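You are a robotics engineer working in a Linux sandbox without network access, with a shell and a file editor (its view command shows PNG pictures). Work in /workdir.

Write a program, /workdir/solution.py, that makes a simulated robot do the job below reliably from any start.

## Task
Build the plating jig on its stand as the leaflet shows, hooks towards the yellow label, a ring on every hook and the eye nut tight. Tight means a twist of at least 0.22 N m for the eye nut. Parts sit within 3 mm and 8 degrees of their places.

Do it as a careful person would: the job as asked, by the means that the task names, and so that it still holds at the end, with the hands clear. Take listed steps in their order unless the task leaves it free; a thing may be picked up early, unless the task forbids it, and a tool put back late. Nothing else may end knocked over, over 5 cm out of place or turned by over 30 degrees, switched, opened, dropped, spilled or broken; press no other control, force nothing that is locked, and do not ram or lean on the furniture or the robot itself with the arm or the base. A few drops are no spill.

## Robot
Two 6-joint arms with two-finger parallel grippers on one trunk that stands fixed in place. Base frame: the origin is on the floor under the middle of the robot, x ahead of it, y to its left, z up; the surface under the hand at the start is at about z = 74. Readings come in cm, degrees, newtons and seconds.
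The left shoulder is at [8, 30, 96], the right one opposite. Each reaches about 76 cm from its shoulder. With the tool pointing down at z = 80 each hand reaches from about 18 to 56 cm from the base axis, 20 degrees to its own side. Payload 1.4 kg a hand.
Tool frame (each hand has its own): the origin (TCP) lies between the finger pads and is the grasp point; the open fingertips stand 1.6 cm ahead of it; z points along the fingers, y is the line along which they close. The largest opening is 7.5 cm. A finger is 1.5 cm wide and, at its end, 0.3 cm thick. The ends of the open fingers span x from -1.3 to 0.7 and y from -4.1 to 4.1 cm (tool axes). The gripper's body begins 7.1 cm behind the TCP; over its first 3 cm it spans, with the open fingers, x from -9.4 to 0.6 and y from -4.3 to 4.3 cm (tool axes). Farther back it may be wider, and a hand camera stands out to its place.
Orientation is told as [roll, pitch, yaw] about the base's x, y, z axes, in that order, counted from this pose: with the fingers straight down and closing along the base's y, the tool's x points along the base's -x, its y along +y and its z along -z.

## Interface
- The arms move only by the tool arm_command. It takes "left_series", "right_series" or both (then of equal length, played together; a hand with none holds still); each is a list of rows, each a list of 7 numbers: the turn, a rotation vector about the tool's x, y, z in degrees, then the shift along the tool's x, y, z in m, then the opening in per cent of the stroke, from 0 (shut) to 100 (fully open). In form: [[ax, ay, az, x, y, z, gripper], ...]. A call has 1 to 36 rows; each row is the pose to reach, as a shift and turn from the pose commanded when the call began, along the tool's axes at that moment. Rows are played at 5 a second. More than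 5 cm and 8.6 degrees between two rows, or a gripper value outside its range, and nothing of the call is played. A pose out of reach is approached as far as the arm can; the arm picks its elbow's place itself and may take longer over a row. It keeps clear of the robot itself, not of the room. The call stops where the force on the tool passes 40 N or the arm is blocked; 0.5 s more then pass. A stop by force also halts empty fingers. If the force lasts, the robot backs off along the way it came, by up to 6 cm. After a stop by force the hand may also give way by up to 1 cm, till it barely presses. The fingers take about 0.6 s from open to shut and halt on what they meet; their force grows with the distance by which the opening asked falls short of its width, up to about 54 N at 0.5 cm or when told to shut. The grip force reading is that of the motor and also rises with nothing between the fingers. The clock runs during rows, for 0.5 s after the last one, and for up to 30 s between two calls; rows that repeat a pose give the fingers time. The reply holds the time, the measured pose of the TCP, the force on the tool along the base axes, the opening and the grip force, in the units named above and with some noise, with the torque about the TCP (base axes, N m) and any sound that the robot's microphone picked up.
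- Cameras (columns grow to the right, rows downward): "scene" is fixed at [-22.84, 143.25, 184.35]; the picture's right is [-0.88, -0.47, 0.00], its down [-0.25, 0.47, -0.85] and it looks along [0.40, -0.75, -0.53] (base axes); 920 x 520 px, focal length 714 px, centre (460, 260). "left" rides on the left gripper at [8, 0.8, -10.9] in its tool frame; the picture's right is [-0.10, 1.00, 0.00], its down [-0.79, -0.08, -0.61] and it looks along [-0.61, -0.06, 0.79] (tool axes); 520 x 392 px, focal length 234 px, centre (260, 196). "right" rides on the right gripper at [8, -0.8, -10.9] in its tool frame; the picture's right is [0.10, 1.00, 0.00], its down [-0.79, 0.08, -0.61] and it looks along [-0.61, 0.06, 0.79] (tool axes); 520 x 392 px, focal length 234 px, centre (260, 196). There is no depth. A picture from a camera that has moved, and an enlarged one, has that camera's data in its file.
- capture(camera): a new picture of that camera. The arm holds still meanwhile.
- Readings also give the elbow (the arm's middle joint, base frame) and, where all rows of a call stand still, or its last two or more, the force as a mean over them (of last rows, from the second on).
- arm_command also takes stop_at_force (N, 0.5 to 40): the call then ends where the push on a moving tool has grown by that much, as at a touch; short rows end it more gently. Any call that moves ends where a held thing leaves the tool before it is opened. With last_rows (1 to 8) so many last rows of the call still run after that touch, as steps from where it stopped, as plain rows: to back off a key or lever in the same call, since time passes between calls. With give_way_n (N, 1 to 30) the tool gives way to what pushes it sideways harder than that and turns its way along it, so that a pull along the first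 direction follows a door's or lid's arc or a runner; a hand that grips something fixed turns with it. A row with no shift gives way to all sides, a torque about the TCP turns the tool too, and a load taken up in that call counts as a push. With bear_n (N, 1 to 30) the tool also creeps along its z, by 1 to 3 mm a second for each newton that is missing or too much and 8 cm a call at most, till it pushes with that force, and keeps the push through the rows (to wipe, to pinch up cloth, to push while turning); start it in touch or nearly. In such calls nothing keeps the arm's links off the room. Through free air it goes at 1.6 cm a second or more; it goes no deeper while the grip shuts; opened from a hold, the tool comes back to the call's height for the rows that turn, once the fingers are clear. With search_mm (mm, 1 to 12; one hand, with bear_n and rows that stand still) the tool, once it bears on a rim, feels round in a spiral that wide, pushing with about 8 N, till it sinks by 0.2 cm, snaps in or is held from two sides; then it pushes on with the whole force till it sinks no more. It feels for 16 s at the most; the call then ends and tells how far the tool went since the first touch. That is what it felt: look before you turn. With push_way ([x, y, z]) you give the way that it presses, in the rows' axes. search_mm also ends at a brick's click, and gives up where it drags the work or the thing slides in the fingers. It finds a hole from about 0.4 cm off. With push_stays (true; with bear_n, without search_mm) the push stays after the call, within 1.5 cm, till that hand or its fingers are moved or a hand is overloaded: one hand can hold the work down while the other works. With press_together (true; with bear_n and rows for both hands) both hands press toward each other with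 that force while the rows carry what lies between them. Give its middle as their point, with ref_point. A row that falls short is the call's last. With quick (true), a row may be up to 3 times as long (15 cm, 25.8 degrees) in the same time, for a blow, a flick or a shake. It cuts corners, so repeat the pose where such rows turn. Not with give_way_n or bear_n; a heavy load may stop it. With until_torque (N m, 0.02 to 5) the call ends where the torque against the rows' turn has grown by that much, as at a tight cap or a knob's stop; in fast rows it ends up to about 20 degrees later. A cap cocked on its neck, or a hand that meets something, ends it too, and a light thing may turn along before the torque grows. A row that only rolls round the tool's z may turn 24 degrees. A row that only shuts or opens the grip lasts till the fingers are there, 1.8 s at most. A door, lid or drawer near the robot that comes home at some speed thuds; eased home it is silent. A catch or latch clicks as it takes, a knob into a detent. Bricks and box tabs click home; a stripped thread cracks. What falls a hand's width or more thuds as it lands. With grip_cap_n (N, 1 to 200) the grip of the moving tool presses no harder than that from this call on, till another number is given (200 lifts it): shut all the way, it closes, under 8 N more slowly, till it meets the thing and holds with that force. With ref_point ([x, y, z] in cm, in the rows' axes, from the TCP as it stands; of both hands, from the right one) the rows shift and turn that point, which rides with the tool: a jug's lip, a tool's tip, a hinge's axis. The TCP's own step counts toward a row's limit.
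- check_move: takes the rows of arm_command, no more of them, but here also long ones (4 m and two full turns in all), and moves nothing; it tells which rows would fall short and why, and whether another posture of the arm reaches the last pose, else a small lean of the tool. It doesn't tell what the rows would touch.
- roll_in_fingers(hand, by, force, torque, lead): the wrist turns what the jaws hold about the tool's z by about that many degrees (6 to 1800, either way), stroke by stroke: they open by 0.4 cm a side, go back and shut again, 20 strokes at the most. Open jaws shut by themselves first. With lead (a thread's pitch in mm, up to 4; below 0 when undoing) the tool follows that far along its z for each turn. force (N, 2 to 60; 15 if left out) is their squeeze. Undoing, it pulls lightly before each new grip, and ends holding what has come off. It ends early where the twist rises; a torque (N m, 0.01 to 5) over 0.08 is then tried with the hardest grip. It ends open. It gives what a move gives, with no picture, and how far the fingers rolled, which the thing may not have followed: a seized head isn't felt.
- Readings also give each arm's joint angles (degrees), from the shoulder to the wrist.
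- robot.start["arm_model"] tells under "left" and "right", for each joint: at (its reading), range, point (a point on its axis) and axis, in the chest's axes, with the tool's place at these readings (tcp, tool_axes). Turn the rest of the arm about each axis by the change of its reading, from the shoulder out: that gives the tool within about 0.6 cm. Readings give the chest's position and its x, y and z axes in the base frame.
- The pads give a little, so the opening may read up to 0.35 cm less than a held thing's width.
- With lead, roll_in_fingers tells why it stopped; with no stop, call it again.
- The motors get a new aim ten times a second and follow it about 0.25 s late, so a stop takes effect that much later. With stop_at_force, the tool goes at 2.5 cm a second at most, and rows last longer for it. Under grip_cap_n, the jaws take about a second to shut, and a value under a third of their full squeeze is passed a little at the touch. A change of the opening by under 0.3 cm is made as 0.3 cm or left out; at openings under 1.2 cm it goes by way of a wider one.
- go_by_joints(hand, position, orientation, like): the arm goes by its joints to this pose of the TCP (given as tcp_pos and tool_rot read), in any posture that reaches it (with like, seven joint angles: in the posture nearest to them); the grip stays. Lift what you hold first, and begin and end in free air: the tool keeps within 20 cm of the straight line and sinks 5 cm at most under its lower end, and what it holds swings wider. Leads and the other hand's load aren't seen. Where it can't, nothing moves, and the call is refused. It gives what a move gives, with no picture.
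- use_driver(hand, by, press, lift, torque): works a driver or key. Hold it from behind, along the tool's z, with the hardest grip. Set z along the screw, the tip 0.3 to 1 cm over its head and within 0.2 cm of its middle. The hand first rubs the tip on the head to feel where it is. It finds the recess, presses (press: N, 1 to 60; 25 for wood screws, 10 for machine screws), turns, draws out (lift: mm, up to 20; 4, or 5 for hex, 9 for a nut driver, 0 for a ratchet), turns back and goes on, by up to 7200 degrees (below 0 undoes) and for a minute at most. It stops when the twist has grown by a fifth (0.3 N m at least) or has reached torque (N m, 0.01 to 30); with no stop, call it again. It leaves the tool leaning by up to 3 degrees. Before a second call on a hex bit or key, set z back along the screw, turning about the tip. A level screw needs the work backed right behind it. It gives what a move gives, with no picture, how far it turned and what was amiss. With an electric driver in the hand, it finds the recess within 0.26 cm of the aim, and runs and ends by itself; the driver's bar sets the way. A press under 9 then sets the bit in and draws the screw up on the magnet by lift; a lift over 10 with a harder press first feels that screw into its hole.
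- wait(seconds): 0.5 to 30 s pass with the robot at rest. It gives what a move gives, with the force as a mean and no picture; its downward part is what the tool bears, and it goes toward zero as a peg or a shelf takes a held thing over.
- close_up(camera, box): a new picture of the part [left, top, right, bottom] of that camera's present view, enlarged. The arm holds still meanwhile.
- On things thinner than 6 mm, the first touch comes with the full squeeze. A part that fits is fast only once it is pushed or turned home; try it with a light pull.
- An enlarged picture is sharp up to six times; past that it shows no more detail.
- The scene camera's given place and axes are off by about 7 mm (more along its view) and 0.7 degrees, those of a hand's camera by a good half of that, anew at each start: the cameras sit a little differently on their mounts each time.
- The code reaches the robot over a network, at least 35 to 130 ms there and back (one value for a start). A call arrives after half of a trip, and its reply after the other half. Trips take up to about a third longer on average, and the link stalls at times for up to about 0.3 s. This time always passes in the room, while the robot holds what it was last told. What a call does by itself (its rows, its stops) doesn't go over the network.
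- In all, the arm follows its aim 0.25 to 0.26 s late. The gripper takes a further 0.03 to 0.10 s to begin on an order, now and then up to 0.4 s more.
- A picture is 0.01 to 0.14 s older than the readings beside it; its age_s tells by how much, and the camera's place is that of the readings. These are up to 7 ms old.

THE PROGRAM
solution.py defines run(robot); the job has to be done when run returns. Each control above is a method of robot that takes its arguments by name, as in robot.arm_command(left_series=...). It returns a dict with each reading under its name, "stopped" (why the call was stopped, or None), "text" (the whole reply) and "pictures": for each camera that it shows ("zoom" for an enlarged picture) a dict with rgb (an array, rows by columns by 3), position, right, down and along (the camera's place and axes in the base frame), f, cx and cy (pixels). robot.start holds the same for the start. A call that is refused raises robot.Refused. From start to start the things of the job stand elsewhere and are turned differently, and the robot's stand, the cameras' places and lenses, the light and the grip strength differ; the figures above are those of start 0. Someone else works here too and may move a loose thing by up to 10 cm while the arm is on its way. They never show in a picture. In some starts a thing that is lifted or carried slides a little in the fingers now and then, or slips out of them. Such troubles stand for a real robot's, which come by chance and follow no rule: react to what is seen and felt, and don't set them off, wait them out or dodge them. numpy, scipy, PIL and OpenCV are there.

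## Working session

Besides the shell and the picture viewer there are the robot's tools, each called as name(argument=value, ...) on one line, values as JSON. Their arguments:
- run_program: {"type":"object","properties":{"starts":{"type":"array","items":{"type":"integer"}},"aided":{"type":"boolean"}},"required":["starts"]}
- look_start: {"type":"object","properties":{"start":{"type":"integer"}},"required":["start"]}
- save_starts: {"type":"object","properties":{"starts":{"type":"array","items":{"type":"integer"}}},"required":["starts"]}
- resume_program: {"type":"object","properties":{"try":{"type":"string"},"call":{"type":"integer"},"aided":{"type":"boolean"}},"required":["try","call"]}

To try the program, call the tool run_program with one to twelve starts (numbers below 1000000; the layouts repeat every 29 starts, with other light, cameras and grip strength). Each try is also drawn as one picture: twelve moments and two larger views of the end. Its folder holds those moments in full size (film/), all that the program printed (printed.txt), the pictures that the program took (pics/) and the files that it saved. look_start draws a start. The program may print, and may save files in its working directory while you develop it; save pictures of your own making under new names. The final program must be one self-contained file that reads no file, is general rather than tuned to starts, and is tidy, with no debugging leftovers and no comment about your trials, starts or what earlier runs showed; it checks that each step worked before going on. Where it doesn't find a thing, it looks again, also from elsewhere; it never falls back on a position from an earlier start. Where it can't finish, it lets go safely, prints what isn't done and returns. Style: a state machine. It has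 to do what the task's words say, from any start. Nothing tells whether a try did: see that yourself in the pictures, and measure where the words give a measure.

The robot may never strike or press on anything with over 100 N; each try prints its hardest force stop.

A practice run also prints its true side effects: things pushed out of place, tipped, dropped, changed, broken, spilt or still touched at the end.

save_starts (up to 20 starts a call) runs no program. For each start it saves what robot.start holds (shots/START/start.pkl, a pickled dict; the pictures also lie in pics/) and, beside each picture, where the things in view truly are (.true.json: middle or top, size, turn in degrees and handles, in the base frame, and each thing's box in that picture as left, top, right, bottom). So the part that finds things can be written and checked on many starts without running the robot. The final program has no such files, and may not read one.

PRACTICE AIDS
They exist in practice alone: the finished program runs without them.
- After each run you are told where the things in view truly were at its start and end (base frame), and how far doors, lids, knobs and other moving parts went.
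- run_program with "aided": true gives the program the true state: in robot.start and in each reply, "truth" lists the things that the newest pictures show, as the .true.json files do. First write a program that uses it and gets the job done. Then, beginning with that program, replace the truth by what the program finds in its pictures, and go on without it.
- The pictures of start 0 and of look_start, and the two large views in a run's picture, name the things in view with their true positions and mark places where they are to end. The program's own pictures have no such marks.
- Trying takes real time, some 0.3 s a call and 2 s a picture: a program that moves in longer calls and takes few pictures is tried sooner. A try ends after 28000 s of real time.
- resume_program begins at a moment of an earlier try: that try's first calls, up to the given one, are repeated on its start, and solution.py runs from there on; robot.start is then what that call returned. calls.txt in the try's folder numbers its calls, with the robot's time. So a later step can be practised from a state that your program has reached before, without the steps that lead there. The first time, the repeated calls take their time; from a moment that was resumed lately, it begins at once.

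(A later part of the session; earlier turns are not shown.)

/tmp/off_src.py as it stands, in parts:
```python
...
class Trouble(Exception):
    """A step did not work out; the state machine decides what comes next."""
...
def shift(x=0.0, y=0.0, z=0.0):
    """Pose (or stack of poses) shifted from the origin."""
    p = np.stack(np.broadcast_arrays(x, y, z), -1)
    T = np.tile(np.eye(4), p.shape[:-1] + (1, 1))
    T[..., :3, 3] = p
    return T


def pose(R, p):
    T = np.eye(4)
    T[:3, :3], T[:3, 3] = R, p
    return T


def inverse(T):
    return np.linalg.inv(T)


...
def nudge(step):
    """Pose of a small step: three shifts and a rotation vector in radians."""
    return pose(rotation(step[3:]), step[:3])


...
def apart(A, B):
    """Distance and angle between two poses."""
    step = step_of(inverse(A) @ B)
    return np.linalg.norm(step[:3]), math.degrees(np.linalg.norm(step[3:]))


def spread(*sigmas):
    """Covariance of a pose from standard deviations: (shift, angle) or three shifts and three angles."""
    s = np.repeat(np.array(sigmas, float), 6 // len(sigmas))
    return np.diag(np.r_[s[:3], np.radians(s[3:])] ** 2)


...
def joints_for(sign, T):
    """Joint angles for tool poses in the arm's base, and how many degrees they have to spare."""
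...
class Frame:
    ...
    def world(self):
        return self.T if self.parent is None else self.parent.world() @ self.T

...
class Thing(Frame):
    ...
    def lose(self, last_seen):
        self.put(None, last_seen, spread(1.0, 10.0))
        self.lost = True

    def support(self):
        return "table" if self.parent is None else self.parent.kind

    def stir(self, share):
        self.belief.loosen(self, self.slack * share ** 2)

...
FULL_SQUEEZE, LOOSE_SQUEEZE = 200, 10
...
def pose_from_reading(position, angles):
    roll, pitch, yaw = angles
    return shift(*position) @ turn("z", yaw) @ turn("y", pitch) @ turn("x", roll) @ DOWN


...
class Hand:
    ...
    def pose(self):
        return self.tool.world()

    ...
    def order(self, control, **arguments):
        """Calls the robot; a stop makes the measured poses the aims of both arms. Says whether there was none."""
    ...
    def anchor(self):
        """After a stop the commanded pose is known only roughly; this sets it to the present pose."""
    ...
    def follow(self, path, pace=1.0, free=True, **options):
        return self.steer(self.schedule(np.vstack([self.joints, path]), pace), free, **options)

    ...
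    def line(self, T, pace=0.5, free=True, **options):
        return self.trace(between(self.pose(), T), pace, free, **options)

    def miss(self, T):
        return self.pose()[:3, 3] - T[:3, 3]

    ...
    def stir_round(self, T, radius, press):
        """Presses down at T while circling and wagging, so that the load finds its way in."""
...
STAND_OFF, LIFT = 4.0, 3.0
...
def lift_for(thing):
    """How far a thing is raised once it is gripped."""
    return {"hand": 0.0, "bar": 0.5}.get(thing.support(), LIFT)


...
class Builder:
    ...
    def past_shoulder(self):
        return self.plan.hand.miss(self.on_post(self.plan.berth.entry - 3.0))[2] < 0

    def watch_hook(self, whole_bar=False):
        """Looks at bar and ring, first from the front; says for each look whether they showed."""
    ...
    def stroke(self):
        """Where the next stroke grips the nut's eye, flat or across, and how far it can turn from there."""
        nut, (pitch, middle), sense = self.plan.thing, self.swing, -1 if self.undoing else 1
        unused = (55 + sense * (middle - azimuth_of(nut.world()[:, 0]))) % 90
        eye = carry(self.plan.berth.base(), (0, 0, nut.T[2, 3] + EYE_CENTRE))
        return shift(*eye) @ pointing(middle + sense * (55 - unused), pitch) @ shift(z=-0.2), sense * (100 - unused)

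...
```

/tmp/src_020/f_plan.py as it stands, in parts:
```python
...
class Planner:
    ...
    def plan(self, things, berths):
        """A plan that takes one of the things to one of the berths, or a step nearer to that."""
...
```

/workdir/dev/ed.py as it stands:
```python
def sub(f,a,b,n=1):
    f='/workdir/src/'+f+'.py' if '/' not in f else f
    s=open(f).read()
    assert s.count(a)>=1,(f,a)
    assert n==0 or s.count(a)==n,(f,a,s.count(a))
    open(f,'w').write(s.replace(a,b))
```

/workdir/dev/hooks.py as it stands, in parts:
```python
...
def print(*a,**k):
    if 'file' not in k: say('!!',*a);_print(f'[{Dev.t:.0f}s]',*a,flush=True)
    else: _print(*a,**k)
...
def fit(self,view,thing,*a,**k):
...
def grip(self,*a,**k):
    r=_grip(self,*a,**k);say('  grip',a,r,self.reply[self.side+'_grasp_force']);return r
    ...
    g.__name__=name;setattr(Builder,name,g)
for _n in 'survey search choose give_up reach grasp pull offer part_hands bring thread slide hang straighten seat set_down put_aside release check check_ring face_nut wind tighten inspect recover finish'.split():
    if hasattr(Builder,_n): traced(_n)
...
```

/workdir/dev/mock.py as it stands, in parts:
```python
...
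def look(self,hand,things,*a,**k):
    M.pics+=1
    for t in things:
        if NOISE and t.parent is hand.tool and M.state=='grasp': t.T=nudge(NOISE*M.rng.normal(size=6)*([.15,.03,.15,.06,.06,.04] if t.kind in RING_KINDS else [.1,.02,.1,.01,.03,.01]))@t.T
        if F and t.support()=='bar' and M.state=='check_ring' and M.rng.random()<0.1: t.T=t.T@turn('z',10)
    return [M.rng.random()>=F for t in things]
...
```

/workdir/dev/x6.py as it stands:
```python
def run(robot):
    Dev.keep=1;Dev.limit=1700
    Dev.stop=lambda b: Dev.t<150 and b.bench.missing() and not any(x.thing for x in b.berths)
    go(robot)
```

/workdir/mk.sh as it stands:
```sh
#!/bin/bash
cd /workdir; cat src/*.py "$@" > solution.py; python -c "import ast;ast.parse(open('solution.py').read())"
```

```bash
cd /workdir; ls runs/ | tail -15; ls runs/021_start127; tail -120 runs/021_start127/log.txt | cut -c1-200
```

```text
020_start107
020_start87
020_start88
021_start118
021_start119
021_start120
021_start121
021_start122
021_start123
021_start124
021_start125
021_start126
021_start127
021_start128
021_start129
calls.txt
ck0030.pkl
ck0057.pkl
ck0072.pkl
ck0097.pkl
film
film.png
fits.pkl
log.txt
moves.pkl
o001.jpg
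o002.jpg
o003.jpg
o004.jpg
o005.jpg
o006.jpg
o007.jpg
o008.jpg
o009.jpg
o010.jpg
o011.jpg
o012.jpg
o013.jpg
o014.jpg
o015.jpg
o016.jpg
o017.jpg
o018.jpg
o019.jpg
o020.jpg
o021.jpg
o022.jpg
o023.jpg
o024.jpg
o025.jpg
o026.jpg
o027.jpg
o028.jpg
o029.jpg
o030.jpg
o031.jpg
o032.jpg
o033.jpg
o034.jpg
o035.jpg
o036.jpg
o037.jpg
o038.jpg
o039.jpg
o040.jpg
o041.jpg
o042.jpg
o043.jpg
o044.jpg
o045.jpg
o046.jpg
o047.jpg
o048.jpg
o049.jpg
pics
printed.txt
solution.py
[69s c47]   mv l 10 at [ 49.04  13.14 104.08] miss [ 0.06 -0.26  0.06] 0.3 F [0.5, -0.2, 2.2] w 2.66 60.0
[69s c47] == slide cpu 7
[73s c48]   mv r 18 at [ 18.28 -37.61 104.78] miss [-0.02  0.01  0.15] 0.3 F [0.9, 2.2, 1.4] w 7.49 0.0
[76s c49]   mv l 9 at [ 48.98  13.39 101.72] miss [ 0.01 -0.01  0.1 ] 0.5 F [-1.5, -2.5, 2.1] w 2.66 60.0
[78s c50]   mv l 4 at [ 49.05  13.35 100.19] miss [ 0.09 -0.06  0.09] 0.2 F [0.2, -0.9, 1.7] w 2.66 60.2
[80s c51]   mv l 7 at [49.03 13.43 95.39] miss [0.09 0.04 0.21] 0.4 F [-0.2, -0.8, 1.7] w 2.66 59.8
[82s c52]   mv l 7 at [49.03 13.33 90.54] miss [ 0.11 -0.05  0.28] 0.6 F [0.0, 0.7, 2.4] w 2.66 60.1
[84s c53]   mv l 8 at [49.08 13.29 85.67] miss [ 0.18 -0.09  0.33] 0.8 F [1.1, -0.3, 2.7] w 2.66 60.0
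[87s c54]   mv l 8 at [49.06 13.24 80.64] miss [ 0.17 -0.13  0.22] 0.6 F [-0.6, 0.2, 1.3] w 2.66 59.7
[87s c54] == release cpu 7
[88s c55]   grip (4.1, 3) 4.06 0.0
[90s c56]   mv l 8 at [45.66 13.24 82.76] miss [-0.01 -0.03 -0.01] 0.2 F [3.7, -0.8, -3.3] w 4.06 0.1
[90s c56] == check cpu 7
[90s c57]   p27 l f557 stand ok q0.88 n113 s1 [ 0.13 -0.2  -0.04 -0.02 -0.17  0.09]
[90s c57]   p27 l f557 tube ok q0.97 n59 s1 [ 0.03  0.02  0.11 -0.    0.26 -0.37]
[90s c57] == choose cpu 7
[90s c57]   plan right nut [46.18 -0.61 74.  ] z [ 0.38  0.18 -0.91] cost 0.00 w 0.7 to [38.99  0.29 74.  ]
[90s c57] == reach cpu 8
[96s c58]   mv l 18 at [ 19.29  37.62 104.18] miss [ 0.02 -0.05 -0.02] 0.3 F [1.8, -1.4, -2.5] w 4.06 0.0
[101s c59]   mv r 20 at [44.57 -1.37 81.5 ] miss [-0.02  0.02  0.14] 0.3 F [-4.1, -2.7, 1.5] w 2.66 0.0
[101s c60]   p28 r f776 nut ok q0.96 n137 s3 [-0.56 -0.5   0.4  -0.23 -0.2   1.07]
[101s c60] == grasp cpu 8
[102s c61]   mv r 4 at [45.44 -1.15 79.12] miss [0.11 0.03 0.01] 0.2 F [-4.6, -2.2, 1.1] w 2.66 0.1
[102s c62]   p29 r f686 nut ok q0.93 n114 s1 [-0.2  -0.04  0.16  0.12 -0.23 -0.29]
[104s c63]   mv r 5 at [45.92 -1.01 77.85] miss [ 0.06 -0.1   0.1 ] 0.2 F [-3.5, -3.6, 1.4] w 2.66 0.0
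[106s c64]   grip (0, 4) 0.66 60.0
[108s c65]   mv r 6 at [45.97 -0.97 80.69] miss [-0.07 -0.05 -0.14] 0.1 F [0.2, 0.1, -3.5] w 0.66 60.3
[108s c66]   p30 r f640 nut ok q0.79 n122 s1 [-0.2   0.01  0.13  0.07 -0.78  0.57]
[108s c66] == bring cpu 8
[110s c67]   mv r 8 at [39.02  0.21 80.69] miss [ 0.07 -0.04 -0.17] 0.3 F [4.2, 4.1, -2.7] w 0.66 59.6
[110s c67] == set_down cpu 8
[110s c68]   p31 r f633 nut ok q0.91 n81 s0 [-0.02 -0.03  0.04  0.77 -0.57 -0.03]
[113s c69]   mv r 7 at [38.97  0.25 77.95] miss [ 0.01 -0.    0.07] 0.2 F [0.5, 0.0, 2.4] w 0.66 59.7
[113s c69] == release cpu 8
[114s c70]   grip (2.0, 3) 2.06 0.0
[116s c71]   mv r 7 at [37.76 -1.15 81.46] miss [-0.23 -0.09 -0.14] 0.2 F [2.9, 4.2, -1.2] w 2.06 0.2
[116s c71] == check cpu 8
[116s c72]   p32 r f774 nut ok q0.98 n130 s1 [ 0.13  0.    0.2   0.16 -0.11  0.46]
[116s c72] == choose cpu 8
[116s c72]   plan left bar [43.65 37.96 74.  ] z [ 0.73  0.08 -0.68] cost 0.20 w 2.8 to [49.82 13.37 81.57]
[116s c72] == reach cpu 9
[121s c73]   mv l 18 at [38.65 37.45 78.51] miss [-0.01  0.06 -0.01] 0.2 F [0.2, 0.4, 2.5] w 4.76 0.0
[121s c74]   p33 l f285 bar ok q0.94 n156 s1 [-0.05  0.17 -0.12  0.2   0.19  0.04]
[121s c74] == grasp cpu 9
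[123s c75]   mv l 6 at [40.28 37.76 76.87] miss [-0.12  0.05  0.09] 0.3 F [-2.1, 0.3, 1.4] w 4.76 0.0
[123s c76]   p34 l f234 bar ok q0.94 n131 s3 [-0.03  0.11 -0.08  0.34  0.19  0.2 ]
[126s c77]   mv l 6 at [41.4  37.84 75.85] miss [-0.07 -0.01  0.09] 0.3 F [-2.3, -0.2, 2.2] w 4.76 0.0
[127s c78]   grip (0, 4) 2.73 60.3
[129s c79]   mv l 7 at [41.39 37.8  78.74] miss [-0.04 -0.01 -0.09] 0.3 F [-0.8, 1.2, -5.1] w 2.73 59.9
[129s c80]   p35 l f234 bar ok q0.98 n141 s0 [ 0.09 -0.    0.01  0.02  0.49 -0.28]
[129s c80] == bring cpu 9
[135s c81]   mv l 22 at [ 47.65  13.61 103.76] miss [ 0.02  0.12 -0.01] 0.6 F [-3.1, 2.6, -4.3] w 2.73 60.2
[135s c81] == thread cpu 9
[138s c82]   mv r 11 at [ 41.96  -2.22 108.89] miss [ 0.16 -0.07  0.23] 0.4 F [0.0, 1.1, 0.0] w 2.06 0.0
[138s c83]   p36 l f776 stand ok q0.78 n65 s1 [-0.03 -0.14 -0.01 -0.15  0.03 -0.38]
[138s c83]   p36 l f776 bar ok q0.82 n271 s1 [-0.21 -0.01  0.03  0.02  0.98 -0.1 ]
[138s c84]   p37 r f1159 stand ok q0.87 n69 s4 [ 0.43  0.53  0.18  0.13 -0.66 -0.  ]
[138s c84]   p37 r f1159 bar ok q0.83 n401 s5 [-0.39 -0.54  0.03  0.38 -0.27 -0.14]
[141s c85]   mv l 7 at [ 47.75  13.45 102.8 ] miss [ 0.03 -0.02  0.21] 0.3 F [3.9, -1.9, 0.2] w 2.73 59.9
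[141s c86]   p38 l f769 stand ok q0.88 n65 s0 [ 0.06  0.01 -0.02  0.04 -0.02 -0.2 ]
[141s c86]   p38 l f769 bar ok q0.84 n275 s0 [-0.07 -0.    0.01 -0.03  0.08 -0.01]
[141s c87]   p39 r f1168 stand ok q0.89 n57 s1 [ 0.09  0.15 -0.06 -0.01 -0.09 -0.09]
[141s c87]   p39 r f1168 bar ok q0.81 n393 s3 [-0.15 -0.42  0.03  0.13 -0.09 -0.1 ]
[144s c88]   mv l 10 at [ 47.67  13.45 101.2 ] miss [-0.   -0.02  0.19] 0.4 F [4.1, -1.9, -0.7] w 2.73 60.0
[144s c88] == slide cpu 10
[148s c89]   mv r 18 at [ 18.43 -37.52 104.78] miss [-0.02  0.02 -0.03] 0.2 F [0.5, 0.7, 2.1] w 2.06 0.1
[151s c90]   mv l 9 at [47.68 13.4  98.66] miss [ 0.02 -0.07  0.06] 0.4 F [0.4, 0.3, 1.3] w 2.73 60.3
[152s c91]   mv l 4 at [47.63 13.34 97.43] miss [-0.02 -0.12  0.1 ] 0.4 F [0.0, 0.1, 1.0] w 2.73 59.5
[155s c92]   mv l 7 at [47.69 13.35 92.76] miss [ 0.05 -0.11  0.08] 0.3 F [0.5, -0.3, 0.0] w 2.73 60.0
[157s c93]   mv l 7 at [47.67 13.38 88.12] miss [ 0.05 -0.06  0.1 ] 0.3 F [0.5, 0.9, 0.9] w 2.73 60.4
[159s c94]   mv l 8 at [47.68 13.27 83.71] miss [ 0.08 -0.17  0.34] 0.5 F [-0.5, 0.6, 1.6] w 2.73 60.3
[159s c94] == release cpu 10
[161s c95]   grip (4.1, 3) 4.13 0.0
[163s c96]   mv l 8 at [44.83 13.24 86.39] miss [ 0.13 -0.05  0.01] 0.3 F [4.0, -1.6, -0.8] w 4.13 0.0
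[163s c96] == check cpu 10
[163s c97]   p40 l f234 stand ok q0.95 n133 s2 [-0.07 -0.   -0.03  0.1  -0.25  0.12]
[163s c97]   p40 l f234 bar ok q0.86 n119 s3 [ 0.23 -0.02  0.08  0.06  0.86  0.43]
[163s c97] == choose cpu 10
[163s c97]   plan left large ring [40.32 -8.84 77.34] z [-0.01 -0.71 -0.71] cost 0.30 w 0.49 to [47.18 25.37 80.24]
[163s c97] == reach cpu 13
[171s c98]   mv l 18 at [40.48 -6.13 82.88] miss [ 0.14 -0.19  0.19] 0.7 F [-3.5, 2.7, 0.1] w 2.52 0.1
[171s c99]   p41 l f572 rack ok q0.72 n637 s1 [ 0.31  0.07 -0.06 -0.02 -0.09  0.05]
[171s c99]   p41 l f572 large ring ok q0.73 n93 s8 [-0.26  0.01  0.    0.09 -1.42 -4.65]
[171s c99] == grasp cpu 14
[173s c100]   mv l 5 at [40.13 -7.66 80.96] miss [-0.08  0.06  0.02] 0.5 F [-4.0, 2.7, -0.1] w 2.52 0.0
[173s c101]   p42 l f526 rack ok q0.76 n550 s0 [-0.   -0.   -0.03  0.02 -0.01  0.03]
[173s c101]   p42 l f526 large ring ok q0.70 n79 s4 [-0.1   0.17 -0.4   0.24  1.76 -3.2 ]
[176s c102]   mv l 7 at [40.2  -8.71 79.71] miss [ 0.03  0.02 -0.03] 0.3 F [-4.1, 2.9, 0.9] w 2.52 0.0
[178s c103]   grip (0, 4) 0.45 59.9
[180s c104]   mv l 6 at [40.76 -8.73 80.12] miss [ 0.16  0.07 -2.58] 1.3 F [2.6, -4.3, -13.3] w 0.42 59.7
[180s c105]   p43 l f646 large ring ok q0.93 n42 s7 [ -0.46  -2.05   2.24 -25.52   7.89  -1.4 ]
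[180s c105] == bring cpu 14
[190s c106]   mv l 30 at [43.98 27.47 82.55] miss [ 0.02  0.14 -0.19] 0.3 F [-4.4, -2.0, 1.3] w 0.42 59.9
[190s c106] == hang cpu 18
[196s c107]   mv r 24 at [33.83 17.43 95.31] miss [-0.11  0.22  0.15] 0.5 F [-2.7, -5.9, -0.5] w 2.06 0.0
[196s c108]   p44 r f467 stand ok q0.72 n216 s12 [-0.99 -0.14  0.32  0.74  0.4   0.09]
[196s c108]   p44 r f467 bar ok q0.92 n239 s8 [-0.01 -0.11  0.28 -0.36 -0.72 -1.2 ]
[196s c109]   p45 r f1006 bar ok q0.86 n145 s1 [-0.11 -0.02  0.1   0.24 -0.1   0.25]
[196s c109]   p45 r f1006 large ring ok q0.73 n119 s18 [-0.14  1.05 -1.41 10.42 -2.98  0.91]
[196s c110]   p46 l f914 stand ok q0.92 n86 s17 [ 0.49 -4.26 -1.44  0.8   0.45 -1.98]
[196s c110]   p46 l f914 bar ok q0.77 n277 s12 [-0.84  3.23  0.28 -0.2   0.17  2.47]
[196s c111]   p47 l f412 bar ok q0.87 n82 s2 [-0.11  0.54  0.    0.03  0.4   0.05]
[196s c111]   p47 l f412 large ring ok q0.75 n32 s3 [-0.05 -0.35  0.79 -5.61  0.12 -1.52]
[201s c112]   mv l 11 at [45.45 26.19 82.68] miss [ 0.05 -0.04  0.04] 0.4 F [-4.8, -1.5, 0.3] w 0.42 60.0
[203s c113]   mv l 9 at [45.63 25.9  82.82] miss [-0.03 -0.07 -0.03] 0.5 F [-4.0, -1.2, 1.0] w 0.42 59.9
[206s c114]   mv l 11 at [46.9  25.92 82.61] miss [-0.75  0.05  0.26] 2.1 F [-6.3, 0.4, 1.8] w 0.42 60.2
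[206s c115]   p48 r f954 bar ok q0.81 n170 s13 [ 0.04  1.04 -0.31  0.77 -0.36 -6.46]
[206s c115]   p48 r f954 large ring ok q0.76 n120 s11 [-0.21  0.24 -1.23  9.63  0.47  3.18]
[206s c116]   p49 l f455 bar ok q0.66 n106 s19 [-0.54  0.   -0.57 -0.79  2.14 -0.91]
[206s c116]   p49 l f455 large ring ok q0.75 n68 s10 [-0.04 -0.23  0.15 -2.56 -0.06 -3.04]
[206s c116] !! hang: the large ring did not go over its hook
[206s c116] == recover cpu 20
[209s c117]   mv l 4 at [46.67 25.88 82.81] miss [ 0.08 -0.    0.  ] 0.5 F [3.4, 3.4, -1.7] w 0.42 59.8
[211s c118]   mv l 7 at [44.4  25.83 82.94] miss [ 0.01 -0.07  0.09] 0.5 F [4.8, 0.7, -1.1] w 0.42 60.3
[212s c119]   grip (0,) 0.42 60.0
[212s c119] == bring cpu 20
[217s c120]   mv r 24 at [ 18.21 -37.06 104.37] miss [ 0.03  0.09 -0.06] 0.2 F [1.7, 2.0, 2.1] w 2.06 0.2
[226s c122]   mv l 37 at [44.81 18.74 84.78] miss [0.11 0.   0.15] 0.3 F [0.3, 1.3, -0.7] w 0.42 59.9
[226s c122] == hang cpu 20
[231s c123]   mv r 20 at [33.97  9.15 98.39] miss [-0.02  0.24  0.15] 0.4 F [-1.6, -4.5, -1.9] w 2.06 0.0
```

```bash
cd /workdir; for d in runs/019* runs/02*; do awk -v d=$d '/plan .* ring/{r=1;p=$0} /plan .* (tube|bar|nut|washer)/{r=0} r&&/ring (ok|NO)/{f=$0} r&&/grip \(0, 4\)/{g=1;next} g&&/mv /{print d, $0; g=0}' $d/log.txt; done | cut -c1-170 | awk '{print}' | tail -70
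```

```text
runs/019_start20 [593s c350]   mv r 6 at [ 58.9  -15.29  81.99] miss [ 0.05 -0.02  0.19] 0.2 F [0.2, -0.4, -2.7] w 0.35
runs/019_start23 [142s c87]   mv r 6 at [ 44.55 -14.32  82.59] miss [-0.15  0.07 -0.17] 0.5 F [-0.3, -0.4, -2.8] w 0.4
runs/019_start23 [182s c108]   mv l 6 at [ 40.66 -10.18  81.92] miss [-0.11  0.04 -0.13] 0.2 F [0.2, 0.0, -2.1] w 0.42
runs/019_start23 [218s c126]   mv l 6 at [ 48.82 -10.71  82.31] miss [ 0.02 -0.02 -0.03] 0.3 F [-0.5, 0.3, -2.9] w 0.42
runs/019_start23 [250s c144]   mv r 6 at [ 53.62 -14.62  83.11] miss [ 0.07  0.06 -0.04] 0.1 F [0.6, 0.0, -2.1] w 0.4
runs/019_start23 [364s c212]   mv r 6 at [ 53.71 -22.1   81.49] miss [ 0.12 -0.03  0.06] 0.3 F [0.7, -1.3, -2.8] w 0.35
runs/020_start100 [175s c99]   mv r 6 at [ 49.79 -20.47  82.85] miss [ 0.04  0.05 -0.03] 0.1 F [-0.2, -0.3, -2.2] w 0.39
runs/020_start100 [262s c137]   mv l 7 at [ 39.23  12.38 104.56] miss [-0.07 -0.03  0.24] 0.2 F [-0.4, -0.6, -2.9] w 2.49
runs/020_start100 [337s c175]   mv l 6 at [ 45.41 -18.1   82.83] miss [ 0.02 -0.04  0.02] 0.2 F [0.4, 0.1, -1.6] w 0.42
runs/020_start100 [390s c201]   mv r 6 at [ 41.49 -17.55  83.  ] miss [ 0.11 -0.02  0.1 ] 0.2 F [-0.8, 0.5, -3.1] w 0.42
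runs/020_start100 [443s c230]   mv l 9 at [ 32.51 -17.78  82.28] miss [-0.06 -0.13  0.21] 0.2 F [-0.1, 0.5, -2.4] w 2.49
runs/020_start100 [456s c238]   mv l 8 at [ 33.12 -17.2   82.31] miss [ 0.1  -0.23  0.08] 0.5 F [1.8, -5.0, -1.6] w 2.49
runs/020_start100 [467s c246]   mv l 7 at [ 33.21 -16.91  82.46] miss [ 0.01  0.06 -0.01] 0.4 F [2.1, -5.9, -1.5] w 2.49
runs/020_start100 [479s c254]   mv l 8 at [ 33.25 -16.93  82.84] miss [-0.06  0.05  0.06] 0.1 F [2.5, -5.1, -1.8] w 2.49
runs/020_start100 [492s c262]   mv l 9 at [ 34.1  -15.31  82.48] miss [ 0.06 -0.01  0.03] 0.2 F [1.5, -3.4, -1.8] w 2.49
runs/020_start100 [666s c349]   mv l 6 at [ 41.26 -25.11  81.74] miss [ 0.05 -0.21  0.42] 0.2 F [-0.2, 0.9, -2.3] w 0.34
runs/020_start100 [715s c373]   mv r 6 at [ 45.78 -27.85  81.79] miss [0.02 0.07 0.03] 0.0 F [0.0, -0.5, -3.5] w 0.34
runs/020_start100 [885s c477]   mv l 6 at [ 48.96 -24.49  80.65] miss [-0.17  0.11 -0.35] 0.4 F [4.1, -3.7, -2.4] w 0.34
runs/020_start100 [1075s c582]   mv r 6 at [ 40.5  -35.36  82.2 ] miss [-0.06 -0.07 -0.02] 0.3 F [-0.5, 1.0, -1.9] w 0.36
runs/020_start100 [1119s c607]   mv r 6 at [ 45.83 -34.37  82.2 ] miss [ 0.35 -0.07  0.32] 1.5 F [1.2, -0.5, -2.7] w 0.36
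runs/020_start100 [1165s c632]   mv r 12 at [51.72 -3.12 98.05] miss [0.08 0.09 0.11] 0.5 F [-6.5, -1.7, -2.1] w 0.36
runs/020_start100 [1203s c648]   mv r 14 at [ 36.09 -38.33  81.87] miss [-0.1  -0.12  0.03] 0.4 F [3.0, -2.3, -1.7] w 2.41
runs/020_start100 [1216s c656]   mv r 10 at [ 38.3  -34.89  83.15] miss [-0.02 -0.03  0.04] 0.2 F [4.3, 0.0, -0.9] w 2.41
runs/020_start107 [151s c97]   mv r 6 at [ 54.7  -10.89  82.22] miss [ 0.02  0.01 -0.06] 0.3 F [0.8, -0.3, -2.1] w 0.44
runs/020_start107 [198s c121]   mv l 6 at [46.8  -6.05 82.16] miss [ 0.13 -0.13  0.16] 0.2 F [-0.5, 0.4, -2.3] w 0.44
runs/020_start107 [247s c145]   mv l 6 at [50.6  -6.27 82.33] miss [ 0.03 -0.06  0.11] 0.2 F [0.0, 0.2, -2.6] w 0.42
runs/020_start107 [283s c168]   mv r 6 at [59.15 -9.68 83.06] miss [-0.13  0.01  0.14] 0.1 F [0.3, -0.6, -2.7] w 0.44
runs/020_start107 [455s c270]   mv r 6 at [ 46.28 -14.95  81.71] miss [ 0.07 -0.08 -0.12] 0.4 F [1.9, 2.1, -3.4] w 0.34
runs/020_start107 [497s c294]   mv l 6 at [ 50.68 -13.91  80.66] miss [-0.09 -0.03 -0.12] 0.3 F [3.8, -2.5, -2.6] w 0.31
runs/020_start107 [544s c317]   mv r 6 at [ 59.09 -15.1   81.68] miss [ 0.01 -0.05 -0.14] 0.4 F [0.0, -0.1, -2.7] w 0.31
runs/020_start107 [573s c329]   mv r 10 at [ 39.31  -1.51 102.59] miss [ 0.08 -0.04 -0.11] 0.2 F [2.9, 2.7, -1.7] w 1.69
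runs/020_start107 [627s c354]   mv l 18 at [55.93 28.32 89.14] miss [0.13 0.06 0.08] 0.4 F [3.4, 1.3, -0.7] w 0.31
runs/020_start107 [652s c368]   mv r 6 at [ 55.07 -17.8   81.69] miss [0.08 0.03 0.22] 0.7 F [-0.3, -0.1, -1.4] w 0.34
runs/020_start107 [680s c380]   mv r 10 at [34.47 -4.07 91.49] miss [ 0.04  0.07 -0.15] 0.3 F [1.7, 2.7, -3.1] w 1.74
runs/020_start88 [315s c178]   mv r 6 at [41.19 -5.63 83.69] miss [0.56 0.52 0.98] 2.2 F [-0.4, -0.2, -2.0] w 0.42
runs/020_start88 [382s c214]   mv l 6 at [44.71 -1.69 79.68] miss [-0.2   0.01 -2.36] 2.1 F [2.1, -2.2, -9.7] w 0.45
runs/020_start88 [469s c256]   mv l 6 at [49.24 -1.78 81.6 ] miss [-0.    0.03 -0.46] 0.4 F [-0.3, 0.2, -2.7] w 0.42
runs/020_start88 [522s c283]   mv r 6 at [53.79 -6.08 82.2 ] miss [-0.01 -0.01 -0.17] 0.4 F [-0.1, -0.6, -3.0] w 0.42
runs/020_start88 [712s c389]   mv r 6 at [ 44.67 -10.87  81.83] miss [-0.06 -0.22 -0.04] 0.6 F [1.1, 2.5, -1.7] w 0.32
runs/020_start88 [758s c415]   mv l 6 at [ 41.3  -10.06  80.53] miss [-0.05  0.01 -0.54] 0.3 F [0.0, 0.3, -2.6] w 0.32
runs/020_start88 [839s c446]   mv l 8 at [48.91 -5.3  77.77] miss [ 0.06  0.26 -0.81] 0.6 F [3.4, -2.6, -2.9] w 2.37
runs/020_start88 [854s c455]   mv l 6 at [49.74 -9.91 80.35] miss [ 0.01 -0.02 -0.49] 0.3 F [-0.2, 0.7, -1.8] w 0.32
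runs/020_start88 [903s c482]   mv r 6 at [ 53.73 -13.87  81.39] miss [ 0.07 -0.02  0.02] 0.2 F [-0.7, 0.4, -2.6] w 0.32
runs/020_start88 [955s c509]   mv l 34 at [51.42 17.12 88.59] miss [ 0.24  0.25 -0.24] 1.1 F [-3.3, 0.0, 1.2] w 0.35
runs/020_start88 [1147s c602]   mv r 6 at [ 53.12 -20.26  82.15] miss [ 0.01 -0.1  -0.01] 0.1 F [0.3, 1.2, -2.3] w 0.38
runs/020_start88 [1186s c625]   mv r 6 at [ 49.12 -20.2   82.22] miss [0.05 0.04 0.01] 0.4 F [-0.4, -0.7, -2.4] w 0.35
runs/020_start88 [1231s c648]   mv r 10 at [38.73  3.78 93.39] miss [-0.07 -0.09 -0.1 ] 0.3 F [3.6, 2.8, 1.0] w 1.76
runs/020_start88 [1288s c676]   mv r 6 at [ 45.3  -20.35  82.38] miss [0.04 0.03 0.16] 0.2 F [-0.3, 0.7, -2.3] w 0.38
runs/020_start88 [1374s c720]   mv l 6 at [ 40.2  -19.28  81.08] miss [ 0.06 -0.08 -0.36] 0.3 F [-0.5, 0.8, -2.7] w 0.38
runs/020_start88 [1405s c732]   mv l 14 at [ 35.39  14.31 102.69] miss [ 0.28  0.   -0.71] 1.5 F [-0.5, -1.3, -2.5] w 1.76
runs/020_start88 [1435s c746]   mv r 11 at [ 39.19  -4.69 105.39] miss [0.03 0.03 0.03] 0.3 F [2.3, 2.6, 1.6] w 1.66
runs/021_start118 [135s c84]   mv r 6 at [36.48 -5.87 82.66] miss [-0.    0.05 -0.  ] 0.2 F [-0.4, -0.9, -2.2] w 0.41 55.6
runs/021_start118 [178s c109]   mv l 6 at [40.93 -4.22 82.88] miss [-0.02  0.08  0.02] 0.5 F [0.4, -0.5, -2.4] w 0.41 54.8
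runs/021_start119 [147s c89]   mv r 6 at [ 49.26 -16.07  82.67] miss [0.17 0.15 0.15] 0.4 F [0.0, -0.3, -2.6] w 0.42 55.3
runs/021_start119 [190s c115]   mv l 6 at [ 44.44 -11.61  82.07] miss [-0.06  0.05  0.01] 0.4 F [1.4, -0.7, -2.2] w 0.44 54.7
runs/021_start119 [230s c142]   mv r 6 at [ 53.47 -14.77  83.07] miss [-0.05  0.01 -0.11] 0.2 F [-0.3, -1.0, -2.1] w 0.44 55.3
runs/021_start120 [212s c158]   mv r 6 at [ 49.57 -16.39  82.42] miss [0.23 0.05 0.15] 0.5 F [0.2, -0.4, -2.4] w 0.42 57.3
runs/021_start121 [224s c140]   mv r 6 at [37.99 -0.38 82.45] miss [ 0.06 -0.02 -0.06] 0.3 F [-0.8, 0.2, -2.2] w 0.4 52.9
runs/021_start122 [165s c101]   mv r 6 at [ 48.72 -16.39  81.99] miss [0.26 0.17 0.3 ] 0.4 F [-0.6, -0.9, -2.9] w 0.42 49.7
runs/021_start122 [219s c127]   mv l 6 at [ 40.58 -11.68  82.34] miss [-0.   -0.02  0.19] 0.1 F [0.1, 1.5, -2.2] w 0.42 49.9
runs/021_start123 [137s c84]   mv r 6 at [ 45.79 -10.7   82.76] miss [0.08 0.07 0.01] 0.4 F [-0.7, -0.1, -2.6] w 0.42 52.5
runs/021_start123 [182s c110]   mv l 6 at [41.97 -7.37 82.7 ] miss [-0.1  -0.03  0.09] 0.4 F [-0.3, 0.0, -2.1] w 0.42 53.2
runs/021_start125 [147s c85]   mv r 6 at [ 49.79 -15.68  82.96] miss [0.06 0.11 0.39] 0.3 F [0.3, -0.2, -2.5] w 0.4 57.0
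runs/021_start125 [188s c109]   mv l 6 at [ 36.83 -12.24  82.91] miss [ 0.03 -0.2   0.42] 0.5 F [0.6, 0.3, -2.4] w 0.4 56.9
runs/021_start127 [180s c104]   mv l 6 at [40.76 -8.73 80.12] miss [ 0.16  0.07 -2.58] 1.3 F [2.6, -4.3, -13.3] w 0.42 59.7
runs/021_start128 [155s c89]   mv r 6 at [ 49.9  -19.57  83.52] miss [0.27 0.19 0.28] 0.9 F [-0.4, 0.2, -1.8] w 0.43 51.5
runs/021_start128 [199s c113]   mv l 6 at [ 45.51 -16.66  82.4 ] miss [ 0.04 -0.    0.21] 0.4 F [0.7, -0.3, -1.4] w 0.45 51.3
runs/021_start129 [142s c90]   mv r 6 at [ 49.82 -20.04  82.7 ] miss [0.13 0.03 0.08] 0.1 F [-0.7, -0.6, -2.3] w 0.42 50.9
runs/021_start129 [183s c114]   mv l 6 at [ 41.62 -16.84  82.54] miss [-0.02  0.02 -0.17] 0.2 F [-0.1, 1.0, -3.1] w 0.41 51.3
runs/021_start129 [229s c139]   mv r 6 at [ 54.23 -18.48  83.29] miss [0.1  0.14 0.11] 0.1 F [-0.6, -0.5, -1.9] w 0.42 50.7
```

```bash
cd /workdir; for s in 124 129; do echo == $s; grep -n -B8 -A12 STOPPED runs/021_start$s/log.txt | cut -c1-190 | head -60; done
```

```text
== 124
83-[65s c49]   p28 r f1168 tube ok q0.90 n81 s0 [-0.15 -0.24  0.1   0.02 -0.04 -0.43]
84-[68s c50]   mv l 9 at [ 53.49  18.99 104.25] miss [ 0.05  0.1  -0.07] 0.5 F [3.7, -0.6, 2.0] w 2.68 51.9
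85-[68s c50] == slide cpu 8
86-[71s c51]   mv l 9 at [ 53.42  18.93 102.  ] miss [0.   0.03 0.1 ] 0.1 F [-0.4, -1.1, 2.5] w 2.68 52.0
87-[72s c52]   mv l 4 at [ 53.43  18.95 100.38] miss [0.04 0.05 0.01] 0.1 F [0.0, -0.9, 1.8] w 2.68 51.7
88-[74s c53]   mv l 7 at [53.36 18.85 95.58] miss [ 0.01 -0.06  0.13] 0.2 F [0.3, -0.6, 2.4] w 2.68 51.9
89-[77s c54]   mv l 7 at [53.34 18.87 90.62] miss [ 0.03 -0.06  0.11] 0.4 F [0.8, 0.9, 2.4] w 2.68 52.0
90-[79s c55]   mv l 7 at [53.31 18.86 85.65] miss [ 0.04 -0.08  0.06] 0.4 F [0.6, 0.6, 2.5] w 2.68 52.1
91:[80s c56] STOPPED stopped in row 6 (left hand): the force on the tool passed its limit at 40 N (the readings are from after the stop); the commanded pose is now the measured one
92-[80s c56]   mv l 8 at [53.33 18.88 83.12] miss [ 0.1  -0.07  2.45] 0.3 F [1.0, 0.2, -0.9] w 2.68 52.3
93-[81s c57]   grip (0, 1, 10) 2.73 13.0
94:[82s c58] STOPPED stopped in row 3 (left hand): the force on the tool passed its limit at 40 N (the readings are from after the stop); the commanded pose is now the measured one
95-[82s c58]   mv l 15 at [53.31 18.84 81.82] miss [ 0.09 -0.11  1.16] 0.4 F [2.3, -0.9, -2.1] w 2.75 13.2
96-[83s c59]   grip (0, 1, 10) 2.75 12.7
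97-[87s c60]   mv l 15 at [53.22 18.84 81.34] miss [-0.   -0.11  0.68] 0.5 F [0.7, -1.6, 2.2] w 2.75 13.2
98-[88s c61]   grip (0, 1, 10) 2.75 13.1
99-[92s c62]   mv l 15 at [53.25 18.87 81.26] miss [ 0.03 -0.09  0.6 ] 0.4 F [4.8, -2.1, -2.2] w 2.73 13.2
100-[92s c63]   grip (0, 1, 10) 2.73 12.9
101-[96s c64]   mv l 15 at [53.17 18.9  80.94] miss [-0.06 -0.05  0.27] 0.2 F [4.0, -2.3, 2.8] w 2.73 13.3
102-[96s c64] == release cpu 8
103-[98s c65]   grip (4.1, 3) 4.14 0.0
104-[100s c66]   mv l 8 at [49.98 19.86 83.71] miss [0.09 0.05 0.67] 0.3 F [3.3, -1.3, -2.0] w 4.14 0.0
105-[100s c66] == check cpu 8
106-[100s c67]   p29 l f520 stand ok q0.81 n125 s7 [ 0.22 -0.21  0.16 -0.66 -0.27  2.3 ]
== 129
70-[54s c42]   p24 r f1159 tube ok q1.00 n88 s2 [-0.14 -0.28  0.23 -0.1  -0.13 -0.14]
71-[57s c43]   mv l 9 at [ 54.     4.5  104.24] miss [ 0.08 -0.05 -0.02] 0.3 F [5.2, -1.9, 1.3] w 2.65 51.5
72-[57s c43] == slide cpu 5
73-[60s c44]   mv l 9 at [ 53.94   4.48 102.07] miss [ 0.02 -0.07  0.22] 0.3 F [4.5, -2.4, 0.7] w 2.65 50.8
74-[61s c45]   mv l 4 at [ 53.89   4.46 100.66] miss [-0.02 -0.09  0.34] 0.5 F [0.0, 1.3, 2.1] w 2.65 50.7
75-[63s c46]   mv l 7 at [53.96  4.52 95.48] miss [ 0.06 -0.03  0.08] 0.3 F [0.8, 0.3, 2.5] w 2.65 50.7
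76-[66s c47]   mv l 7 at [53.9   4.48 90.72] miss [ 0.01 -0.08  0.25] 0.2 F [1.1, 0.6, 2.2] w 2.65 51.5
77-[68s c48]   mv l 7 at [53.97  4.51 85.83] miss [ 0.09 -0.05  0.28] 0.4 F [-0.4, -0.1, 1.4] w 2.65 51.3
78:[69s c49] STOPPED stopped in row 5 (left hand): the force on the tool passed its limit at 40 N (the readings are from after the stop); the commanded pose is now the measured one
79-[69s c49]   mv l 8 at [53.99  4.5  84.61] miss [ 0.12 -0.06  3.98] 0.6 F [-2.2, 1.0, 0.7] w 2.65 51.1
80-[70s c50]   grip (0, 1, 10) 2.7 12.6
81-[74s c51]   mv l 15 at [53.85  4.69 80.72] miss [-0.02  0.13  0.09] 0.2 F [-3.7, 0.5, 0.2] w 2.7 13.0
82-[74s c51] == release cpu 5
83-[75s c52]   grip (4.1, 3) 4.11 0.1
84-[78s c53]   mv l 8 at [51.23  6.55 82.97] miss [ 0.14 -0.09  0.1 ] 0.3 F [4.0, -3.1, -1.8] w 4.11 0.0
85-[78s c53] == check cpu 5
86-[78s c54]   p25 l f542 stand ok q0.80 n134 s12 [ 0.02 -0.13  0.07 -0.69  0.14 -1.49]
87-[78s c54]   p25 l f542 tube ok q0.98 n106 s2 [-0.04  0.06  0.15  0.47 -0.21 -0.06]
88-[78s c54] == choose cpu 5
89-[78s c54]   plan left bar [49.35 35.43 74.  ] z [ 0.77 -0.   -0.64] cost 0.20 w 2.8 to [54.57  4.23 81.59]
90-[78s c54] == reach cpu 6
```

```bash
cd /workdir; cat dev/ed.py; cat > /tmp/e1.py <<'EOF'
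import sys
sys.path.insert(0,'/workdir/dev'); from ed import sub
sub('d_hand','''        if self.adrift:
            position, angles = (self.reply[self.side + name] for name in ("_tcp_pos", "_tool_rot"))
            if self.order("go_by_joints", hand=self.side, position=position, orientation=angles,
                          like=self.reply[self.side + "_joint angles"]):
                self.aim = joints_for(self.sign, inverse(self.origin) @ pose_from_reading(position, angles))[0]
                self.adrift, self.heading = False, np.zeros(6)
''','''        position, angles, joints = (self.reply[self.side + key] for key in ("_tcp_pos", "_tool_rot", "_joint angles"))
        try:
            if self.order("go_by_joints", hand=self.side, position=position, orientation=angles, like=joints):
                self.aim = joints_for(self.sign, inverse(self.origin) @ pose_from_reading(position, angles))[0]
        except Trouble as trouble:
            print(f"anchoring the {self.side} arm: {trouble}")
        self.adrift, self.heading = False, np.zeros(6)
''')
sub('d_hand','''    def follow(self, path, pace=1.0, free=True, **options):
''','''    def follow(self, path, pace=1.0, free=True, **options):
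        if self.adrift:
            self.anchor()
''')
sub('e_bench','''            hand.anchor()
            if not hand.follow''','''            if not hand.follow''')
sub('g_job','''        hand.anchor()
        hand.line(self.stroke()[0], 1.0)''','''        hand.line(self.stroke()[0], 1.0)''')
sub('g_job','''        hand.line(T, pace, free=False)
        for radius, press in ((0.15, 0.7), (0.25, 1.5), (0.35, 2.0), (0.2, 4.0)):
            if hand.miss(T)[2] > tolerance:
                if self.past_shoulder():
                    hand.grip(0, 1, LOOSE_SQUEEZE)
                hand.stir_round(T, radius, press)
''','''        hand.line(T, pace, free=False)
        if hand.miss(T)[2] > tolerance and self.past_shoulder():
            hand.grip(0, 2, LOOSE_SQUEEZE)
            hand.line(T, 0.1, free=False)
        for radius, press in ((0.15, 0.7), (0.25, 1.5), (0.35, 2.0), (0.2, 4.0)):
            if hand.miss(T)[2] > tolerance:
                hand.stir_round(T, radius, press)
''')
sub('e_bench','IN_SLOT = spread(0.15, 0.08, 0.04, 2.0, 5.0, 2.0)','IN_SLOT = spread(0.15, 0.08, 0.04, 2.0, 5.0, 0.7)')
sub('g_job','DROPPED_IN_SLOT = spread(0.15, 1.2, 0.04, 2.0, 5.0, 2.0)','DROPPED_IN_SLOT = spread(0.15, 1.2, 0.04, 2.0, 5.0, 1.0)')
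sub('e_bench','(fit.count >= fewest and fit.surprise < 20)','(fit.count >= fewest + 18 * share and fit.surprise < 20)')
sub('g_job','''        held, support, lift = nudge(error * [1, 0, 1, 0, 1, 0]) @ inverse(grasp), thing.support(), lift_for(thing)
''','''        held, support = nudge(error * [1, 0, 1, 0, 1, 0]) @ inverse(grasp), thing.support()
''')
sub('g_job','''        if support == "bar":
            return self.straighten
        hand.line(shift(z=lift) @ hand.pose(), 0.3)
        self.bench.look(hand, [thing])
        return self.bring
''','''        return self.straighten if support == "bar" else self.lift

    def lift(self):
        """Raises the part. A ring that binds in its slot is held loosely and wagged, or else left there."""
        hand, thing = self.plan.hand, self.plan.thing
        start = hand.pose()
        T = shift(z=LIFT) @ start
        hand.line(T, 0.3, free=False)
        if hand.miss(T)[2] < -LIFT / 2:
            hand.grip(0, 2, LOOSE_SQUEEZE)
            hand.stir_round(T, 0.35, 0.0)
            hand.grip(0, 3)
            thing.stir(0.7)
        if hand.miss(T)[2] < -LIFT / 2:
            hand.line(start, 0.2, free=False)
            hand.load, self.escape = None, [start @ shift(z=-STAND_OFF)]
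            thing.lose(thing.world())
            raise Trouble(f"the {thing.kind} does not come up")
        self.bench.look(hand, [thing])
        return self.bring
''')
sub('g_job','''        ring.stir(0.2)
        if not self.watch_hook(whole_bar=True).any(0).all():
            raise Trouble(f"the {ring.kind} does not show before its hook")
''','''        for share in (0.2, 0.7, 0.7):
            held = ring.T
            ring.stir(share)
            if not self.watch_hook(whole_bar=True).any(0).all():
                raise Trouble(f"the {ring.kind} does not show before its hook")
            if apart(held, ring.T)[0] < 0.5:
                break
''')
EOF
python /tmp/e1.py; sed -i 's/ grasp pull / grasp lift pull /' dev/hooks.py; sed -i 's/limit=1700/limit=2000/' dev/x6.py; ./mk.sh dev/hooks.py dev/x6.py; grep -n "anchor()" src/*; cat runs/021_start124/printed.txt; grep -n "go_by_joints" dev/mock.py
```

```text
def sub(f,a,b,n=1):
    f='/workdir/src/'+f+'.py' if '/' not in f else f
    s=open(f).read()
    assert s.count(a)>=1,(f,a)
    assert n==0 or s.count(a)==n,(f,a,s.count(a))
    open(f,'w').write(s.replace(a,b))
src/d_hand.py:206:            self.anchor()
[113s] reach: the bar does not show before the hand
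OUT OF TIME
```

```bash
cd /workdir; cat dev/mock.py | head -150; (timeout 280 python dev/mock.py 5 12 2>&1 | tail -20)
```

```text
# offline dry run: ideal arms, no pictures.  usage: [F=failure rate] [V=1] python dev/mock.py layouts...
import sys,glob,pickle,time,os
src=''.join(open(f).read() for f in sorted(glob.glob('/workdir/src/*.py')))
open('/tmp/mock_src%d.py'%os.getpid(),'w').write(src)
exec(compile(src,'/tmp/mock_src%d.py'%os.getpid(),'exec'))
np.set_printoptions(precision=1,suppress=True,linewidth=200)
LAY=pickle.load(open('/workdir/dev/lay.pkl','rb'));START=pickle.load(open('/workdir/shots/0/start.pkl','rb'))
V=int(os.environ.get('V',0));F=float(os.environ.get('F',0));NOISE=float(os.environ.get('N',0))
class R:
    start=START
    class Refused(Exception):pass
class M: t=0;pics=0;b=None;state='';worst={};rng=None
def play(self,aims,**o):
    aims=np.array(aims);M.t+=len(aims)/5+0.7
    b=M.b.bench;p=M.b.plan
    out=[p.thing] if p is not None and M.state not in('reach','bring') else []
    g=b.giver;near=M.state=='part_hands' or (M.state=='recover')
    c=b.clearance(self,aims,left_out=out,opening=self.width if self.opening==0 else self.opening,alone=near).min()
    if c<M.worst.get(M.state,(0.0,))[0]: M.worst[M.state]=(round(c,2),p and p.thing.kind[:2])
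    self.aim=self.joints=self.reading=aims[-1].copy();self.linkage.read(self.joints)
    self.width=self.opening if self.opening>0 else p.hold.width
    tight=M.b.wound>1150
    self.reply={'stopped':None,'text':'',self.side+'_wrist_torque':[0,0,0.5 if tight else 0.1]}
    if self.load is not None and M.rng.random()<F/4: self.width=0;self.check_load()
    return not(o.get('until_torque') and tight)
SOFTNESS[:]=0;Hand.play=play;Hand.learn_lag=lambda *a:None;Hand.anchor=lambda s:None
def look(self,hand,things,*a,**k):
    M.pics+=1
    for t in things:
        if NOISE and t.parent is hand.tool and M.state=='grasp': t.T=nudge(NOISE*M.rng.normal(size=6)*([.15,.03,.15,.06,.06,.04] if t.kind in RING_KINDS else [.1,.02,.1,.01,.03,.01]))@t.T
        if F and t.support()=='bar' and M.state=='check_ring' and M.rng.random()<0.1: t.T=t.T@turn('z',10)
    return [M.rng.random()>=F for t in things]
Bench.look=look;Bench.fit_fingers=lambda *a:None
def scan(self,hand,points,fallen):
    M.pics+=1
    for kind in self.missing():
        if M.rng.random()<0.5:
            t=Thing(self.belief,kind,None,shift(*points.mean(0)),ON_TABLE);t.lost=True
            rests=resting(kind,True);rest=rests[M.rng.integers(len(rests)) if kind!='bar' else 0]
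            sp=M.b.planner.free_spots(t,5,rest);t.put(None,sp[-1],ON_TABLE);self.things.append(t)
            if V: print('   found',kind,t.T[:3,3],t.T[:3,2])
Bench.scan=scan
def stand_of(l): r=min(LAY[l]['large ring']);return np.array([r[0]+13.1,r[1]+22.2])
def build(l,seed):
    rng=M.rng=np.random.default_rng(seed)
    b=M.b=Builder(R());be=b.bench;s=stand_of(l)
    for h in be.hands:
        h.lag[:]=0;h.aim=h.joints=h.reading=PARKED.copy();h.linkage.read(h.joints)
        if NOISE: h.base.T=h.base.T@nudge(rng.normal(size=6)*[.4,.4,.4,.008,.008,.008]);h.linkage.offsets=rng.normal(size=6)*[1,.7,1,1.5,1.5,2];h.linkage.read(h.joints)
    def add(kind,x,y,yaw):
        t=Thing(be.belief,kind,None,shift(x,y,TABLE)@turn('z',yaw)@resting(kind)[0],ON_TABLE);be.things.append(t);return t
    add('stand',*s,0);rack=add('rack',*(s+[-6.8,-30]),0)
    be.things+=[Thing(be.belief,k,rack,T,IN_SLOT) for k,T in RING_SLOTS]
    add('leaflet',*(s+([13.5,-rng.uniform(15,28)] if seed%2 else [12,-17])),0 if seed%2 else -20)
    for x,y,a in LAY[l]['hook bar']:
        T=shift(x,y)@turn('z',a+90)@shift(1.15);add('bar',T[0,3],T[1,3],a+90)
    for x,y,a in LAY[l]['spacer tube']: add('tube',x,y,a)
    spots=[np.array(t[:2])-stand_of(k) for k in range(28) for t in LAY[k]['spacer tube']]+[(-24,-32),(-23,-43),(-20,-20)]*6
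    for kind in ['tube']*(3-len(LAY[l]['spacer tube']))+['bar']*(3-len(LAY[l]['hook bar']))+['washer','nut']:
        for _ in range(999):
            p=s+spots[rng.integers(len(spots))] if kind!='bar' else s+[rng.uniform(-25,10),rng.uniform(25,40)]
            pts=np.array([[*p,TABLE+0.7]]) if kind!='bar' else np.array([[p[0],p[1]+d,TABLE+.7] for d in(-12,-6,0,6,12)])
            if p[0]>23 and (kind=='bar' or min(np.hypot(p[0]-6,p[1]-30),np.hypot(p[0]-6,p[1]+30))<67) and min(sh.distance(carry(inverse(T),pts)).min() for sh,T in be.solids())>4:break
        add(kind,*p,rng.uniform(0,360)*(kind!='bar'))
    b.begin();b.survey=b.choose;return b
def traced(name):
    f=getattr(Builder,name)
    def g(self):
        M.state=name;t=time.process_time()
        try: r=f(self)
        finally: M.cpu[name]=M.cpu.get(name,0)+time.process_time()-t
        if name in('put_aside','give_up','search'): M.seq.append('<'+name+'>')
        if r is not None and r.__name__=='reach':
            p=self.plan;tag={'offer':'=','check_ring':'^'}.get(name,'')+p.hand.side[0].upper()+p.thing.kind[:2]+('' if p.berth.anchor else '~' if p.hold.lifts else '>');M.seq.append(tag)
            if V: print(tag,p.thing.world()[:3,3],(p.thing.world()@p.grasp)[:3,2],p.hold.cost,p.berth.place()[:3,3],'t',round(M.t))
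            if len(M.seq)>90: return None
        return r
    g.__name__=name;setattr(Builder,name,g)
for n in 'search choose give_up reach grasp pull offer part_hands bring thread slide hang straighten seat set_down put_aside release check check_ring face_nut wind tighten inspect recover finish'.split(): traced(n)
if __name__=='__main__':
  for a in sys.argv[1:]:
    l,_,seed=a.partition(':');l=int(l);M.t=M.pics=0;M.worst={};M.cpu={};M.seq=[]
    b=build(l,int(seed or l));print('---',l,stand_of(l));b.run()
    print(' '.join(M.seq),'| t',round(M.t),'pics',M.pics,M.worst,{k:round(v) for k,v in M.cpu.items() if v>3},flush=True)
--- 5 [49.5 23.5]
The jig is built.
Ltu Ltu~ Lba> Lba~ Lba Rla Lla Lla Lla Ltu Lba~ Lba Rtr Rtr Ltr Ltr Ltu Lba~ Lba Rsm Rsm Lsm Lsm Lwa Lnu | t 1109 pics 236 {'pull': (np.float64(-0.38), 'ba'), 'seat': (np.float64(-0.05), 'tr')} {'choose': 57, 'reach': 14, 'bring': 32}
--- 12 [59.5  3.5]
The jig is built.
Ltu Lba Rla Rla Lla Lla Ltu Lba Rtr Rtr Rtr Rtr =Ltr Ltu Lba Rsm Rsm Rsm Rsm =Lsm Lwa Lnu | t 1035 pics 230 {'release': (np.float64(-0.8), 'tr'), 'reach': (np.float64(-0.44), 'tu')} {'choose': 23, 'reach': 26, 'bring': 18, 'offer': 4}
```

```bash
cd /workdir; printf 'def run(robot):\n    Dev.keep=1;Dev.limit=2000\n    go(robot)\n' > dev/x6.py; ./mk.sh dev/hooks.py dev/x6.py; rm -rf /tmp/src_022; cp -r src /tmp/src_022; df -h /workdir | tail -1; du -sh runs
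```

```text
/dev/vda        252G  3.4G   78G   5% /
1.8G	runs
```

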